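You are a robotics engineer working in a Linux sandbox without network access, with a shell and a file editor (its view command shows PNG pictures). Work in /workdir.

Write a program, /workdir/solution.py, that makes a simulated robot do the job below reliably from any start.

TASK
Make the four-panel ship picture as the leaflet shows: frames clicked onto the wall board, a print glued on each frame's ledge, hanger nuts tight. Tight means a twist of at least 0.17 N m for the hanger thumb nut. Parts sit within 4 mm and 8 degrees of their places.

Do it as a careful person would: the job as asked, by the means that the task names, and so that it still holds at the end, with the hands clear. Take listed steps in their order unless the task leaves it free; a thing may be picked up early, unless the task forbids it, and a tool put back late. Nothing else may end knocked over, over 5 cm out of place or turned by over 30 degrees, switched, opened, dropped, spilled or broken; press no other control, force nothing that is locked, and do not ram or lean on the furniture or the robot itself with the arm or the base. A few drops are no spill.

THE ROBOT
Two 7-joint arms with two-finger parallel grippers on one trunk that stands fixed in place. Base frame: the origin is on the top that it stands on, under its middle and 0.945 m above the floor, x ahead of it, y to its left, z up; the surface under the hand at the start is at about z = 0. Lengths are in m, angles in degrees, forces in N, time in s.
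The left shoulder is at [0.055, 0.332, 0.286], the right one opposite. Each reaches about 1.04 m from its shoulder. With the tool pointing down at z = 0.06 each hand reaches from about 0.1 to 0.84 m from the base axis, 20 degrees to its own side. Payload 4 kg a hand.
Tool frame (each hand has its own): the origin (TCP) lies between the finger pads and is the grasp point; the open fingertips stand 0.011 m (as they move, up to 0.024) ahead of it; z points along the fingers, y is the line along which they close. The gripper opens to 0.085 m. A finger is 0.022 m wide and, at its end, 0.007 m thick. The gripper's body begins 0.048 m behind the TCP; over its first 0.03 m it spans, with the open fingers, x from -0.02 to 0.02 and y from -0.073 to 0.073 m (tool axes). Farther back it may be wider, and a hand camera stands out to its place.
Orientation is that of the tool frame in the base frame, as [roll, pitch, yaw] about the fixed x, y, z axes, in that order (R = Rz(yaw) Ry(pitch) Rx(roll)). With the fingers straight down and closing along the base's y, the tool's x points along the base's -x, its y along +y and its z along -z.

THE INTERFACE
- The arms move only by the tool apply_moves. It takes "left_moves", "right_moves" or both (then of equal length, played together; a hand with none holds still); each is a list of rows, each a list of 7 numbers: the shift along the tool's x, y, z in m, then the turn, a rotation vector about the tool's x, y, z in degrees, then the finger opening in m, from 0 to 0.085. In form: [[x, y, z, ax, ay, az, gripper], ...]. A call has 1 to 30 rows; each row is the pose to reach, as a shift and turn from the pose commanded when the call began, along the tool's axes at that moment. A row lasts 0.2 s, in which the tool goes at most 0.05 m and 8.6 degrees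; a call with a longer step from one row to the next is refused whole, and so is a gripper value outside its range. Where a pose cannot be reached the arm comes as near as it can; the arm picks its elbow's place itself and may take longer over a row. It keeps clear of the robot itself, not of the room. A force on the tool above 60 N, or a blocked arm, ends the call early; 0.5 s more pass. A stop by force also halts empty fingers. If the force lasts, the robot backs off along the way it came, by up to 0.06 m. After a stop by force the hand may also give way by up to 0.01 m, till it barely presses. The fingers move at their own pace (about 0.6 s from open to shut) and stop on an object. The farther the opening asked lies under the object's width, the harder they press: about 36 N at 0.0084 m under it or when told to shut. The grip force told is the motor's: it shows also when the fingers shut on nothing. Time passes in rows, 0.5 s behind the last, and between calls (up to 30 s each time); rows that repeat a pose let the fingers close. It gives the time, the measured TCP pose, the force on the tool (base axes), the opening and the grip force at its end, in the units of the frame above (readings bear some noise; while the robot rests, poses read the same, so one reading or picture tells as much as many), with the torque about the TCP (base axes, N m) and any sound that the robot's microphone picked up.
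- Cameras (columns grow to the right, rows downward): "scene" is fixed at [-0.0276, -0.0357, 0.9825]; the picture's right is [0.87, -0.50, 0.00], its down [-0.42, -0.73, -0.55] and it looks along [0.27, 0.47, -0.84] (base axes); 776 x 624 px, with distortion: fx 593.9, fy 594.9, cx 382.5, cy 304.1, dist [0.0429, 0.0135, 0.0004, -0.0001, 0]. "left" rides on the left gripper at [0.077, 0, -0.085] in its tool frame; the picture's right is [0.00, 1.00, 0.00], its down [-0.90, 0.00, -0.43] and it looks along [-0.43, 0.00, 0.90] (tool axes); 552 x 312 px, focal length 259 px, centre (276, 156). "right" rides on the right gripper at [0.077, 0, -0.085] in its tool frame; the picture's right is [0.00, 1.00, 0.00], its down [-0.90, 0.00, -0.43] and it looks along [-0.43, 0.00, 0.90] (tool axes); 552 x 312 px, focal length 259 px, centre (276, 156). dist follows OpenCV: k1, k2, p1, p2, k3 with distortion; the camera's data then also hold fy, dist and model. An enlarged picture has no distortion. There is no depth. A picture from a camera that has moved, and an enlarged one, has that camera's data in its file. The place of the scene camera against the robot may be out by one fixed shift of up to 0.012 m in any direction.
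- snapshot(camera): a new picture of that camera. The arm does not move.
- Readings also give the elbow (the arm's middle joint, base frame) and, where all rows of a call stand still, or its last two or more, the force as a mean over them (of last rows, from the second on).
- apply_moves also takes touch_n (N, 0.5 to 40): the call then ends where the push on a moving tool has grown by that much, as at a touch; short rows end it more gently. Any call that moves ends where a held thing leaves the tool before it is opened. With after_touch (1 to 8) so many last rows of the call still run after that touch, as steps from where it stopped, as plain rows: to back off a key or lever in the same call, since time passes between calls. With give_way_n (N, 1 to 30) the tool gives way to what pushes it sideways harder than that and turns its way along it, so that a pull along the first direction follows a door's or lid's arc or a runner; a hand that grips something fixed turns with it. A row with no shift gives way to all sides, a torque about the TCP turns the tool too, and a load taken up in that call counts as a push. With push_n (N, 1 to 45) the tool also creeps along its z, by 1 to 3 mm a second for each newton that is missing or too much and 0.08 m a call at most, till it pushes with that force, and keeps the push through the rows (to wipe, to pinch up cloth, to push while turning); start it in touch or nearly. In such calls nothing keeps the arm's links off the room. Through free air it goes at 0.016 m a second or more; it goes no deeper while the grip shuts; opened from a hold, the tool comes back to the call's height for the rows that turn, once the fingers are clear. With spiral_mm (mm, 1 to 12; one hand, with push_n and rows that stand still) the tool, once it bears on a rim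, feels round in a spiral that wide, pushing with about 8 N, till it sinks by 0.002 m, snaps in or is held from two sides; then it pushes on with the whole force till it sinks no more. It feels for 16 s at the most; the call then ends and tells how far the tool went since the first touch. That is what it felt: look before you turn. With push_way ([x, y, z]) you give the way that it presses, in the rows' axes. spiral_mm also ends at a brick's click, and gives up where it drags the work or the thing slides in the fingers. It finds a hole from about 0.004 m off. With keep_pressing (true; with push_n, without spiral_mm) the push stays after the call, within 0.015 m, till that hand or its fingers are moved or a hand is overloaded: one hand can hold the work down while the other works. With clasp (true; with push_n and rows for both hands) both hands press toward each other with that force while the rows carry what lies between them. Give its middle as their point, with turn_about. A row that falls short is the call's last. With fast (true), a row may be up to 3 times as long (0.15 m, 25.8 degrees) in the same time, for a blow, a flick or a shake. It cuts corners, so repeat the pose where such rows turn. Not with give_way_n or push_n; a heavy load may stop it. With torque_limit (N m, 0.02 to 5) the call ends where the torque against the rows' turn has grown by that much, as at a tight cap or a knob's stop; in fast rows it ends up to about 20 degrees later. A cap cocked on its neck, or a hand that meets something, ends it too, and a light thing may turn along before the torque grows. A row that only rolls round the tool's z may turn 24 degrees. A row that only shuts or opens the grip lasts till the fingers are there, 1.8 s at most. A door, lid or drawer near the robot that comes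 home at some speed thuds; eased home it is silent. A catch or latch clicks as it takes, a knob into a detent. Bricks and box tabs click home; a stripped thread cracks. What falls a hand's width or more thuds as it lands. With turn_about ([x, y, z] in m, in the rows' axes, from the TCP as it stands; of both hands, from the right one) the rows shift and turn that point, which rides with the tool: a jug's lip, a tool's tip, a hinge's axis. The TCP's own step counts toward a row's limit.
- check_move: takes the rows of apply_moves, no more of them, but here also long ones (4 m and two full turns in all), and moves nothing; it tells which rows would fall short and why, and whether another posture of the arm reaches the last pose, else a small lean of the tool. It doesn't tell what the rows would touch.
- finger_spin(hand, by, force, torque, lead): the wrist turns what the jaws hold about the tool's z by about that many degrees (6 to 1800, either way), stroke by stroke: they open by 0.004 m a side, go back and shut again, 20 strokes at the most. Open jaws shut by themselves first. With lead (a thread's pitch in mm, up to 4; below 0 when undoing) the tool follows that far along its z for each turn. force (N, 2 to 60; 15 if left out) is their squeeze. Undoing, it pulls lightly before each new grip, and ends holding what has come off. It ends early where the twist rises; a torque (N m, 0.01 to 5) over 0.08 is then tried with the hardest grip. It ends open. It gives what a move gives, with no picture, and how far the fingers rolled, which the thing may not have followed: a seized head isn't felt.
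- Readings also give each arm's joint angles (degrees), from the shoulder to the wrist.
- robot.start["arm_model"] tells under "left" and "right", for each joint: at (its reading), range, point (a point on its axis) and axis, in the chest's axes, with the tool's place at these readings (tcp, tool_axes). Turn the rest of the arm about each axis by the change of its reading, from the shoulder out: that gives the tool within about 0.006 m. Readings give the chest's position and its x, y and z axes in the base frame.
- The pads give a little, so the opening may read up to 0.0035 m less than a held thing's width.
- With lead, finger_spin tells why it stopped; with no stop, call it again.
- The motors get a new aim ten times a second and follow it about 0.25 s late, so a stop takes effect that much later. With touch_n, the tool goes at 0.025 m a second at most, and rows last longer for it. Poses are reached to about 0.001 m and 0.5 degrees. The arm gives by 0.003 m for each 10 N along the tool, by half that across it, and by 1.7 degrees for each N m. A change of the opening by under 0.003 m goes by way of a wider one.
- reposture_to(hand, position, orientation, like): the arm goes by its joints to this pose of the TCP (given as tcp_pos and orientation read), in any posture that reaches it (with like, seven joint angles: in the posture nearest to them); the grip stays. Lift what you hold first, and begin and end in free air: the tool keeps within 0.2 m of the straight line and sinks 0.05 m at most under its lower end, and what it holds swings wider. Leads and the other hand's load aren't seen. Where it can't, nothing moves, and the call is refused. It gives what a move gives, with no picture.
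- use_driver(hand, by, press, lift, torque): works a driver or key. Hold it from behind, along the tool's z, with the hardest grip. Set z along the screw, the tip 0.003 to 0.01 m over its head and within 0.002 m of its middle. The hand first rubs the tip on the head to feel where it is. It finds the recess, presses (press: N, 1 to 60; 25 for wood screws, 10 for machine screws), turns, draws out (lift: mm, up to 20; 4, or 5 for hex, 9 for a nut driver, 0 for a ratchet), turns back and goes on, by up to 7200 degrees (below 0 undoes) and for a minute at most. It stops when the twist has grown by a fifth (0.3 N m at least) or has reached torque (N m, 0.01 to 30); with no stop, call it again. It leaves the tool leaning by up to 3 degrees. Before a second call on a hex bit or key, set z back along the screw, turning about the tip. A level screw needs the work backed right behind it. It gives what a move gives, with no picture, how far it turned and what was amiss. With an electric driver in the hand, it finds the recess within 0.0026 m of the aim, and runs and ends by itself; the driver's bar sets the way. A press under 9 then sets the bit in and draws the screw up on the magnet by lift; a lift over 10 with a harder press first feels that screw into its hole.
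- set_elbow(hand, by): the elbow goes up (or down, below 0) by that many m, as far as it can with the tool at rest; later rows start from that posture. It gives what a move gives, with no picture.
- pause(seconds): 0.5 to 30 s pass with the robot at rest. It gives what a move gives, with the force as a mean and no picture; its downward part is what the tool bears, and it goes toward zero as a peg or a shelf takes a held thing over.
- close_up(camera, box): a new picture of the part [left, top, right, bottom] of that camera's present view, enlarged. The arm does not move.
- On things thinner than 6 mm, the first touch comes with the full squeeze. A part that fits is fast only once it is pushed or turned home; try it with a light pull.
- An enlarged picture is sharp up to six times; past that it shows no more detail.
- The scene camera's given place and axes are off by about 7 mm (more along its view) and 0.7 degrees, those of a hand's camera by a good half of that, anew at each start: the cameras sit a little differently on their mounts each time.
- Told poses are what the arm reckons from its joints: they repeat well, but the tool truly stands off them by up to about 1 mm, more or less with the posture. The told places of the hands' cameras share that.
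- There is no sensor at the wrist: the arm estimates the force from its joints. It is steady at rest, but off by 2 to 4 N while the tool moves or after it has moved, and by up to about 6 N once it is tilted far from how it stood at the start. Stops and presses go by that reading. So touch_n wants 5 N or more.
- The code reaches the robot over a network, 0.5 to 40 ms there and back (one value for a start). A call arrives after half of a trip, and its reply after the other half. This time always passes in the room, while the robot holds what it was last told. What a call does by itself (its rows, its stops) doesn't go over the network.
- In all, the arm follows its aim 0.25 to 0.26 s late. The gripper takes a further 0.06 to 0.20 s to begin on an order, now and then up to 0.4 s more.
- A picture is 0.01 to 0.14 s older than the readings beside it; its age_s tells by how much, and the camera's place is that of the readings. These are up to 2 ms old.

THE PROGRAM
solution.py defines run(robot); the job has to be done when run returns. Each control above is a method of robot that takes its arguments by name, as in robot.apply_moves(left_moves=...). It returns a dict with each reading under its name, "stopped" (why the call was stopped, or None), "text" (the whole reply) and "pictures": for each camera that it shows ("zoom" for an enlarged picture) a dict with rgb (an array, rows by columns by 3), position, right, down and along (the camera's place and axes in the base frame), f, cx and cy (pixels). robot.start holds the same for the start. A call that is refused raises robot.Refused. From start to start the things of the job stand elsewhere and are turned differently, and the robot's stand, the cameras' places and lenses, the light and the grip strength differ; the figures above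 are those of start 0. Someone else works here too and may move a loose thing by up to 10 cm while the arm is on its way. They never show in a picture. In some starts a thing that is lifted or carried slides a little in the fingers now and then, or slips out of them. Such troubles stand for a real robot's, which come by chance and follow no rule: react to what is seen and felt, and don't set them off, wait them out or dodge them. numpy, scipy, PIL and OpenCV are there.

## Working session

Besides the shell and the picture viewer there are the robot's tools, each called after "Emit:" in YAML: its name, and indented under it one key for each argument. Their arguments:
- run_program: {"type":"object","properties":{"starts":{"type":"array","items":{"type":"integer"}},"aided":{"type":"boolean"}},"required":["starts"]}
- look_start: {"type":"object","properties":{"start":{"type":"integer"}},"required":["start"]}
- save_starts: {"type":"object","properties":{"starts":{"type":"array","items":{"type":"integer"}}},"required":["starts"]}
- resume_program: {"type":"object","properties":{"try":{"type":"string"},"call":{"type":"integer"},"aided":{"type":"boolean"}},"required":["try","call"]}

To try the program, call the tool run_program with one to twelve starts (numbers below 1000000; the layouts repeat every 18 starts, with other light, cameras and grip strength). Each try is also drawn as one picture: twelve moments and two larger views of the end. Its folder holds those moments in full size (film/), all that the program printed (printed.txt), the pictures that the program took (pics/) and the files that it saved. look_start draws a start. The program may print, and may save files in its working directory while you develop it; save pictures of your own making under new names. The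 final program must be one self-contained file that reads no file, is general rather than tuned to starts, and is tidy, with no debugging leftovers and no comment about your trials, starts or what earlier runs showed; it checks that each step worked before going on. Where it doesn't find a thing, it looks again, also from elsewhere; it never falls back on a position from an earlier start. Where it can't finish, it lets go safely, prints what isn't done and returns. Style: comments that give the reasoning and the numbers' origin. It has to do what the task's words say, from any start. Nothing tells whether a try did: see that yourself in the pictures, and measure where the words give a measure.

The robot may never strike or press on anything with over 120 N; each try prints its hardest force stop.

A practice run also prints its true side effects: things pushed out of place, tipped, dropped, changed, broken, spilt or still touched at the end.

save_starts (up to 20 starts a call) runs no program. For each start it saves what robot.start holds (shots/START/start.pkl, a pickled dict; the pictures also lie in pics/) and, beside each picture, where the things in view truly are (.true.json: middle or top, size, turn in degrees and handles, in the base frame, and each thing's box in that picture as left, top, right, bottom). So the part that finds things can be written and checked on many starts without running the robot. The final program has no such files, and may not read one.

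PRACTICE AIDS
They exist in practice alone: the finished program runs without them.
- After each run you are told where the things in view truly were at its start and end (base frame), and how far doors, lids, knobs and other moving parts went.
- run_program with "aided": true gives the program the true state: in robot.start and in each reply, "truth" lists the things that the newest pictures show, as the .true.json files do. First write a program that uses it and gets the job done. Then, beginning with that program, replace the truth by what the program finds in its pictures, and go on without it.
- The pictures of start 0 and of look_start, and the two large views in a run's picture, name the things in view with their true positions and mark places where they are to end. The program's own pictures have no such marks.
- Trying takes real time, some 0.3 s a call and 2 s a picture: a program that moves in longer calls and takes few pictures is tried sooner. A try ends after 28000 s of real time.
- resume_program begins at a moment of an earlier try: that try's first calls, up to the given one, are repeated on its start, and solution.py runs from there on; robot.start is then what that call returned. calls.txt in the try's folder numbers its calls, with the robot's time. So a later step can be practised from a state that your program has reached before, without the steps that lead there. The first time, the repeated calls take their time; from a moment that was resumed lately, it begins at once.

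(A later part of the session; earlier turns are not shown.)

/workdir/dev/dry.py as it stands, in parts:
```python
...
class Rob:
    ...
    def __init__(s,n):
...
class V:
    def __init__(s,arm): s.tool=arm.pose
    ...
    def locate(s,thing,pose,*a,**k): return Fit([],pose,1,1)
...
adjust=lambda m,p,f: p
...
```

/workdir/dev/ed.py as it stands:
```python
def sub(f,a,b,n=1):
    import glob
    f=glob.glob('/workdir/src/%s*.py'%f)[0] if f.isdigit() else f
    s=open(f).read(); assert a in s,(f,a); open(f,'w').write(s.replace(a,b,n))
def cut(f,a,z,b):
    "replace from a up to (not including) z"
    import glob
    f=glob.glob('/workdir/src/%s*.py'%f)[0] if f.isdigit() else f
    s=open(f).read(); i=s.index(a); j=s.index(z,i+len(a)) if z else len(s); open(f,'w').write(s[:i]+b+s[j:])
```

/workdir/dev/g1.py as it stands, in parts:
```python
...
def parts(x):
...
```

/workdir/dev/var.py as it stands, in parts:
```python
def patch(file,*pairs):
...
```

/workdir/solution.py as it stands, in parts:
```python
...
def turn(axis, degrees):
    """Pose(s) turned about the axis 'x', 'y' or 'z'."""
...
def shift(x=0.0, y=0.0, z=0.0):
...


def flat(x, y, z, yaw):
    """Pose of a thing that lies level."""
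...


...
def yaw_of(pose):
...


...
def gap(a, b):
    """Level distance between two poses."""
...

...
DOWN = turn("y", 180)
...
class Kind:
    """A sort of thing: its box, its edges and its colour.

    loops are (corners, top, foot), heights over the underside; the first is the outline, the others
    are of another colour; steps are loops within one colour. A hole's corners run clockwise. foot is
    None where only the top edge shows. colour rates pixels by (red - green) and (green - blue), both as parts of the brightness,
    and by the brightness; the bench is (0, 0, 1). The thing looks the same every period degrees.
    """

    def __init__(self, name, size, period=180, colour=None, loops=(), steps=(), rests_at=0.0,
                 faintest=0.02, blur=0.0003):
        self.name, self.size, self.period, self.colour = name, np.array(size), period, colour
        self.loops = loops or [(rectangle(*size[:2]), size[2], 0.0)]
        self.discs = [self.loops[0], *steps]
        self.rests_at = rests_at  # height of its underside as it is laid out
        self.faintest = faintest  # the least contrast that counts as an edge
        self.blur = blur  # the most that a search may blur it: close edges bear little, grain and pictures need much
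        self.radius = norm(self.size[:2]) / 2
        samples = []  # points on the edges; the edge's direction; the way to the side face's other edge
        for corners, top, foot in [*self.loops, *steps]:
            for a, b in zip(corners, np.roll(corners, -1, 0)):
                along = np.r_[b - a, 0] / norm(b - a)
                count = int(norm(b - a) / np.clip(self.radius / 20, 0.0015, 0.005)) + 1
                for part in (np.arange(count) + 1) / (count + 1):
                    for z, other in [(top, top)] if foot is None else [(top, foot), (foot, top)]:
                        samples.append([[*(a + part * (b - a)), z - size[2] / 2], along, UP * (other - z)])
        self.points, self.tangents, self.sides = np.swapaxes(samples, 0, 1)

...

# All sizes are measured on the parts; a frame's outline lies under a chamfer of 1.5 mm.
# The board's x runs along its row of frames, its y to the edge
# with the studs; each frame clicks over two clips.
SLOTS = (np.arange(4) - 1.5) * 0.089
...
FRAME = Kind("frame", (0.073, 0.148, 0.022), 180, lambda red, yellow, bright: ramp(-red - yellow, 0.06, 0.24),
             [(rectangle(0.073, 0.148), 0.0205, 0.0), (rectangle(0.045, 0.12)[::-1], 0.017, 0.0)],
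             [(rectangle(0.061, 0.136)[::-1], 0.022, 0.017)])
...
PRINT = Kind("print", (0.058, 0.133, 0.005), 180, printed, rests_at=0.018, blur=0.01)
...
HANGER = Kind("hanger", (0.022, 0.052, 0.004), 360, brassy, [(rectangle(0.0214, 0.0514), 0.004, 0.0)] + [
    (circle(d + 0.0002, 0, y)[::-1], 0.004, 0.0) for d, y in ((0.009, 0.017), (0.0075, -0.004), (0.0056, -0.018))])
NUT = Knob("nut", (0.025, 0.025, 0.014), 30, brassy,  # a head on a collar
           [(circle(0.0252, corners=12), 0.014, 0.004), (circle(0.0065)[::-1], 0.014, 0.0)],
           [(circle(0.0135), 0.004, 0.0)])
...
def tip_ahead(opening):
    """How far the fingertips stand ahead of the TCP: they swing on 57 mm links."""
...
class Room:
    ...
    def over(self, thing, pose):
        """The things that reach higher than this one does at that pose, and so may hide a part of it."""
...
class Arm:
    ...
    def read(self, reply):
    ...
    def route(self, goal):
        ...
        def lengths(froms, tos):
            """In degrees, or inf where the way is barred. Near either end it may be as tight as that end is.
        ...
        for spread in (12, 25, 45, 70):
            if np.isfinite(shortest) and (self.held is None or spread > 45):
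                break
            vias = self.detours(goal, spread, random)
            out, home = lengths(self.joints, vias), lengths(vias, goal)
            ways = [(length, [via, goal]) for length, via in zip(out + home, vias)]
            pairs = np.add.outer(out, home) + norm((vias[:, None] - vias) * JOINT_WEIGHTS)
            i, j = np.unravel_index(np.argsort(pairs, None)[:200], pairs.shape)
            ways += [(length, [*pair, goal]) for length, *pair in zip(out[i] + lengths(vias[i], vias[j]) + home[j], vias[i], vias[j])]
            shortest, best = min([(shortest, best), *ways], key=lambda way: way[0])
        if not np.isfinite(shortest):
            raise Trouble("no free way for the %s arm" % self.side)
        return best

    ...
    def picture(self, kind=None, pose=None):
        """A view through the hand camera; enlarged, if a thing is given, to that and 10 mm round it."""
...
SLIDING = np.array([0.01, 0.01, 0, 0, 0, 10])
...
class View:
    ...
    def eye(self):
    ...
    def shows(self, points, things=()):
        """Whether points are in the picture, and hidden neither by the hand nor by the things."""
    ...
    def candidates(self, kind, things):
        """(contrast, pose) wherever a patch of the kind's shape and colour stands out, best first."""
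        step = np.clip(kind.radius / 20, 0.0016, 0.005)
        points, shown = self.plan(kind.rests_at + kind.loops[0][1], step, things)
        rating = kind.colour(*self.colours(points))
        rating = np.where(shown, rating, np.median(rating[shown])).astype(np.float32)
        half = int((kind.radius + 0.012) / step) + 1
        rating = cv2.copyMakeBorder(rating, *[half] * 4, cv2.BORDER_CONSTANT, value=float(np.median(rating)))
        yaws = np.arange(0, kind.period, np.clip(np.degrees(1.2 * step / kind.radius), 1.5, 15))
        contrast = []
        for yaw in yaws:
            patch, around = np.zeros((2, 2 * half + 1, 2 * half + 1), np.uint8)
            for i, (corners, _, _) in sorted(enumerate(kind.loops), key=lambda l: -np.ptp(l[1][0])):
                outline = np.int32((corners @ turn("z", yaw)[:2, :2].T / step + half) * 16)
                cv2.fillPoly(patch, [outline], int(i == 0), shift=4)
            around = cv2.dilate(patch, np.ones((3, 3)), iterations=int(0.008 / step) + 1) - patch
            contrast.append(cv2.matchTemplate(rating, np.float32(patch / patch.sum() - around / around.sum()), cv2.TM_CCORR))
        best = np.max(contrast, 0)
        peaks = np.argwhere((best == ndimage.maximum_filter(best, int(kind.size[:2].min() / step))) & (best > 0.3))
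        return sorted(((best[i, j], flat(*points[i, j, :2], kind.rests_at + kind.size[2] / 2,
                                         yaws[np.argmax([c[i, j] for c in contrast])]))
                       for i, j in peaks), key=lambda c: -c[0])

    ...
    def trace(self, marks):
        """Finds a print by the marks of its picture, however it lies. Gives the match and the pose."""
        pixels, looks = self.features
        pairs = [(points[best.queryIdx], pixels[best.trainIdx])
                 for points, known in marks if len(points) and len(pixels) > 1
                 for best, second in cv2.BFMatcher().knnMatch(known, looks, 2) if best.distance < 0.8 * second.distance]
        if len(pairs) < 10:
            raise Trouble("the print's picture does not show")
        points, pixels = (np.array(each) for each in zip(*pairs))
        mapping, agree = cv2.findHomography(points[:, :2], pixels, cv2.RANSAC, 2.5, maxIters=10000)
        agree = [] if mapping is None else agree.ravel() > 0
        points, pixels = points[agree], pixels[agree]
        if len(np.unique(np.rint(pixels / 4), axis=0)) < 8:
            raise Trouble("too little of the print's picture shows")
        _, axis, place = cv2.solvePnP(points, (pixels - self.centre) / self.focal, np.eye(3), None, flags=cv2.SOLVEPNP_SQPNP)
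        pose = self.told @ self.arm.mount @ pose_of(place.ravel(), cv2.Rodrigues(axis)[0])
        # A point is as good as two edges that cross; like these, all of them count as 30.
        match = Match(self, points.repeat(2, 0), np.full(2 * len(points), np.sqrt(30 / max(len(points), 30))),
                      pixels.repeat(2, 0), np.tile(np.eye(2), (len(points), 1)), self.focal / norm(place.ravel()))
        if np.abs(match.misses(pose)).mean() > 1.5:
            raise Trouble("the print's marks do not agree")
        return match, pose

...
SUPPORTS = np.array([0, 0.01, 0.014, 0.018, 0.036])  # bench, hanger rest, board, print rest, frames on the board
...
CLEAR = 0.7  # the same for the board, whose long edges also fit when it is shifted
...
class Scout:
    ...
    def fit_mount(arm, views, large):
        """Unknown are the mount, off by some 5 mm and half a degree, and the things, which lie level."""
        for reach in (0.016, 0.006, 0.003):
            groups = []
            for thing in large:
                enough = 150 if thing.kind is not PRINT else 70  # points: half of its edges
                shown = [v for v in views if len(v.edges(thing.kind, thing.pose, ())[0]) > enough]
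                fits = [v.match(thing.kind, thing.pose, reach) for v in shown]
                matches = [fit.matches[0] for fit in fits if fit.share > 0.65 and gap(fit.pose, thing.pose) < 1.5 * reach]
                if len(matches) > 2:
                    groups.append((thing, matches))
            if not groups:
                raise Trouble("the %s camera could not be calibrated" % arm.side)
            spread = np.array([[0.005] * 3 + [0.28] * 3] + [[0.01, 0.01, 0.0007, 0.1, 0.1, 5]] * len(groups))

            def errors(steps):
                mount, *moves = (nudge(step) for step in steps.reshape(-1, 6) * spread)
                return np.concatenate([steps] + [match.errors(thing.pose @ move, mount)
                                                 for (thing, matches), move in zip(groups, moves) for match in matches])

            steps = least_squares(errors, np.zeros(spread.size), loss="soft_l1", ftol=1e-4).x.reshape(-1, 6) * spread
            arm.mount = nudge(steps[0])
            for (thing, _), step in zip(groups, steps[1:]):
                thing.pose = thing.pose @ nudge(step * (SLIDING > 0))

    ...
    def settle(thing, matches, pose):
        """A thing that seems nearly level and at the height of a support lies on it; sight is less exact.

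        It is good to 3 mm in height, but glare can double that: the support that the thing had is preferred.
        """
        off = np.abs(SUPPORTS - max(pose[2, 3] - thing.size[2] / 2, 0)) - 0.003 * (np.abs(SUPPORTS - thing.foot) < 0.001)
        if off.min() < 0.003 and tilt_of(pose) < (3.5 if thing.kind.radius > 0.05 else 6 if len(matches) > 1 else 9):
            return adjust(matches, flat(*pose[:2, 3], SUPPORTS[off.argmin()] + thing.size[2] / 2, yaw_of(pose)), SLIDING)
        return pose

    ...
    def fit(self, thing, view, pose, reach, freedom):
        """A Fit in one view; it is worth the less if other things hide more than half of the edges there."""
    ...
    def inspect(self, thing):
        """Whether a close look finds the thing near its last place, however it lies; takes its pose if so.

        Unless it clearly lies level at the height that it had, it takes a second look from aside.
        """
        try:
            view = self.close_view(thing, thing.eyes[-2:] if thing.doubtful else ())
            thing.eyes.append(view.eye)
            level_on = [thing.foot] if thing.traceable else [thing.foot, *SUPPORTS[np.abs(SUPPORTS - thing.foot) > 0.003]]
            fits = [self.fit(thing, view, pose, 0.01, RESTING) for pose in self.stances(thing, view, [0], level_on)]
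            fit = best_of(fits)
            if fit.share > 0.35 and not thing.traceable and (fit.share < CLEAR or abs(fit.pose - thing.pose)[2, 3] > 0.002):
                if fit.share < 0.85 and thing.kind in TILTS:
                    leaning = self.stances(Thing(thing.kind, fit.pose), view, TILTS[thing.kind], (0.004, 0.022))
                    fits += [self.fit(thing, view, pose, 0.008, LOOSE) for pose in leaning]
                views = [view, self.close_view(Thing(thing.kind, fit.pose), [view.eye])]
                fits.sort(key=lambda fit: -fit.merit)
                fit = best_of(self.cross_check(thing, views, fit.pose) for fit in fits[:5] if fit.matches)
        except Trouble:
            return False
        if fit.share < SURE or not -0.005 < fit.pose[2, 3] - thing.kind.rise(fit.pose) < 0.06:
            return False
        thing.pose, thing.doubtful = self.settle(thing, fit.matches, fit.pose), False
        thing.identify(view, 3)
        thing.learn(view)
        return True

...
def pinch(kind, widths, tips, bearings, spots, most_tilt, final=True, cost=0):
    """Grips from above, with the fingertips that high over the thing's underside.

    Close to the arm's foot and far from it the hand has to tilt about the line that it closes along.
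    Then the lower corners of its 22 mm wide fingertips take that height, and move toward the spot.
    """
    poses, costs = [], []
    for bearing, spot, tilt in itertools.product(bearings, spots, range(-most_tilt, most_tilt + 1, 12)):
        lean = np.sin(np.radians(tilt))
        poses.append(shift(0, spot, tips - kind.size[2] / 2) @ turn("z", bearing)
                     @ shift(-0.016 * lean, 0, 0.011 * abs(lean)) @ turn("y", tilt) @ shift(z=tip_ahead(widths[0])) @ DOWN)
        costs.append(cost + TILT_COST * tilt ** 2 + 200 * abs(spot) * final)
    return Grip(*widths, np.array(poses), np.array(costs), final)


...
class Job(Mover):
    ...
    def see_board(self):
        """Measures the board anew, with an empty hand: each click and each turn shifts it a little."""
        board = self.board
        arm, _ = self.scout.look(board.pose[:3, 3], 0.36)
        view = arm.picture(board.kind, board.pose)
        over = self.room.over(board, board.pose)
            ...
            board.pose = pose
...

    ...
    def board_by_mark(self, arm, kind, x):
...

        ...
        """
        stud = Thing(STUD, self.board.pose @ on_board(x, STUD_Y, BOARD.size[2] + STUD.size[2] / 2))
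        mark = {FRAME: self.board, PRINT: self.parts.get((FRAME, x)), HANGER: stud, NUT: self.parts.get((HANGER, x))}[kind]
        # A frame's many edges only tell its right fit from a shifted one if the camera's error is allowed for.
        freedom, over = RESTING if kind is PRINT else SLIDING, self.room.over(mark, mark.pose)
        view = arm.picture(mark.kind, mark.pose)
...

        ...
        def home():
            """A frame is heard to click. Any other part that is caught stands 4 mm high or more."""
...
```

```bash
cd /workdir; cat > /tmp/e.py <<'E'
exec(open('dev/ed.py').read())
cut('15','    loops are (corners, top, foot)','    """\n\n    def __init__(self, name, size, period','''    loops are (corners, top, foot), heights over the underside; the first is the outline, the others are of
    another colour; steps are loops within one colour. A hole's corners run clockwise. foot is None where only
    the top edge shows. colour rates pixels by (red - green) and (green - blue), both as parts of the brightness,
    and by the brightness; the bench is (0, 0, 1). The thing looks the same every period degrees.
''')
sub('15','''# All sizes are measured on the parts; a frame's outline lies under a chamfer of 1.5 mm.
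# The board's x runs along its row of frames, its y to the edge
# with the studs; each frame clicks over two clips.''','''# All sizes are measured on the parts; a frame's outline lies under a chamfer of 1.5 mm. The board's x runs
# along its row of frames, its y to the edge with the studs; each frame clicks over two clips.''')
sub('30','''            ways += [(length, [*pair, goal]) for length, *pair in zip(out[i] + lengths(vias[i], vias[j]) + home[j], vias[i], vias[j])]
''','''            totals = out[i] + lengths(vias[i], vias[j]) + home[j]
            ways += [(length, [*pair, goal]) for length, *pair in zip(totals, vias[i], vias[j])]
''')
sub('40','''            patch, around = np.zeros((2, 2 * half + 1, 2 * half + 1), np.uint8)
''','''            patch = np.zeros((2 * half + 1, 2 * half + 1), np.uint8)
''')
sub('40','''            contrast.append(cv2.matchTemplate(rating, np.float32(patch / patch.sum() - around / around.sum()), cv2.TM_CCORR))
''','''            template = np.float32(patch / patch.sum() - around / around.sum())
            contrast.append(cv2.matchTemplate(rating, template, cv2.TM_CCORR))
''')
sub('40','''        _, axis, place = cv2.solvePnP(points, (pixels - self.centre) / self.focal, np.eye(3), None, flags=cv2.SOLVEPNP_SQPNP)
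''','''        rays = (pixels - self.centre) / self.focal
        _, axis, place = cv2.solvePnP(points, rays, np.eye(3), None, flags=cv2.SOLVEPNP_SQPNP)
''')
sub('50','''        off = np.abs(SUPPORTS - max(pose[2, 3] - thing.size[2] / 2, 0)) - 0.003 * (np.abs(SUPPORTS - thing.foot) < 0.001)
''','''        off = np.abs(SUPPORTS - max(pose[2, 3] - thing.size[2] / 2, 0))
        off -= 0.003 * (np.abs(SUPPORTS - thing.foot) < 0.001)
''')
sub('50','''            return adjust(matches, flat(*pose[:2, 3], SUPPORTS[off.argmin()] + thing.size[2] / 2, yaw_of(pose)), SLIDING)
''','''            height = SUPPORTS[off.argmin()] + thing.size[2] / 2
            return adjust(matches, flat(*pose[:2, 3], height, yaw_of(pose)), SLIDING)
''') if 0 else None
sub('50','''            level_on = [thing.foot] if thing.traceable else [thing.foot, *SUPPORTS[np.abs(SUPPORTS - thing.foot) > 0.003]]
''','''            others = [] if thing.traceable else SUPPORTS[np.abs(SUPPORTS - thing.foot) > 0.003]
            level_on = [thing.foot, *others]
''')
sub('50','''            if fit.share > 0.35 and not thing.traceable and (fit.share < CLEAR or abs(fit.pose - thing.pose)[2, 3] > 0.002):
''','''            if fit.share > 0.35 and not thing.traceable and (fit.share < CLEAR
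                                                             or abs(fit.pose - thing.pose)[2, 3] > 0.002):
''')
sub('50','''            return adjust(matches, flat(*pose[:2, 3], SUPPORTS[off.argmin()] + thing.size[2] / 2, yaw_of(pose)), SLIDING)
''','''            height = SUPPORTS[off.argmin()] + thing.size[2] / 2
            return adjust(matches, flat(*pose[:2, 3], height, yaw_of(pose)), SLIDING)
''')
sub('50','''                matches = [fit.matches[0] for fit in fits if fit.share > 0.65 and gap(fit.pose, thing.pose) < 1.5 * reach]
''','''                matches = [fit.matches[0] for fit in fits
                           if fit.share > 0.65 and gap(fit.pose, thing.pose) < 1.5 * reach]
''')
sub('60','''                     @ shift(-0.016 * lean, 0, 0.011 * abs(lean)) @ turn("y", tilt) @ shift(z=tip_ahead(widths[0])) @ DOWN)
''','''                     @ shift(-0.016 * lean, 0, 0.011 * abs(lean)) @ turn("y", tilt)
                     @ shift(z=tip_ahead(widths[0])) @ DOWN)
''')
sub('70','''        board = self.board
        _, pose, share, _ = arm.picture().locate(board, board.pose, 0.001, SLIDING / 10, self.room.over(board, board.pose))
''','''        board, over = self.board, self.room.over(self.board, self.board.pose)
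        _, pose, share, _ = arm.picture().locate(board, board.pose, 0.001, SLIDING / 10, over)
''')
sub('70','''        mark = {FRAME: self.board, PRINT: self.parts.get((FRAME, x)), HANGER: stud, NUT: self.parts.get((HANGER, x))}[kind]
''','''        mark = {FRAME: self.board, PRINT: self.parts.get((FRAME, x)),
                HANGER: stud, NUT: self.parts.get((HANGER, x))}[kind]
''')
E
python /tmp/e.py; awk 'length>120{print FILENAME": "FNR": "length}' src/*.py; grep -n -i "trial\|earlier\|debug\|#.*start\|#.* run\b\|TODO\|#.*tr[iy]" src/*.py | cut -c1-170; mkdir -p final; cat src/[0-9]*.py > solution.py; cp solution.py final/v1.py; python -c "
import ast;ast.parse(open('solution.py').read())"; OMP_NUM_THREADS=1 timeout 560 python dev/dry.py "[0,6,12,15]" 2>&1 | tail -12 | cut -c1-200
```

```text
src/15_parts.py:151:LEAFLET_FOOT = Kind("leaflet", (0.03, 0.42, 0.006), 180,  # the white strip along its lower edge
src/40_vision.py:225:        # Short edges tell as much as long ones: a point counts the less, the more others run the same way.
  pick frame at [0.21 0.36] by right cost 33 tilt 0 
  bottle [ 0.368 -0.218] moved [0. 0.]
  turn left cost 17 tilt 0 stroke 150
  pick nut at [ 0.47 -0.6 ] by right cost 29 tilt 12 
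  turn left cost 73 tilt 24 stroke 60
15/0: sim 1273 cpu 41 [139, 181, 140, 188] gluer 
  pick frame at [0.47 0.99] by left cost 38 tilt 24 
  pick glue bottle at [0.34 0.26] by right cost 26 tilt 60 
  bottle [0.341 0.262] moved [0. 0.]
  pick nut at [0.16 0.36] by left cost 43 tilt 36 
  turn left cost 20 tilt 0 stroke 150
  turn left cost 19 tilt 0 stroke 120
```

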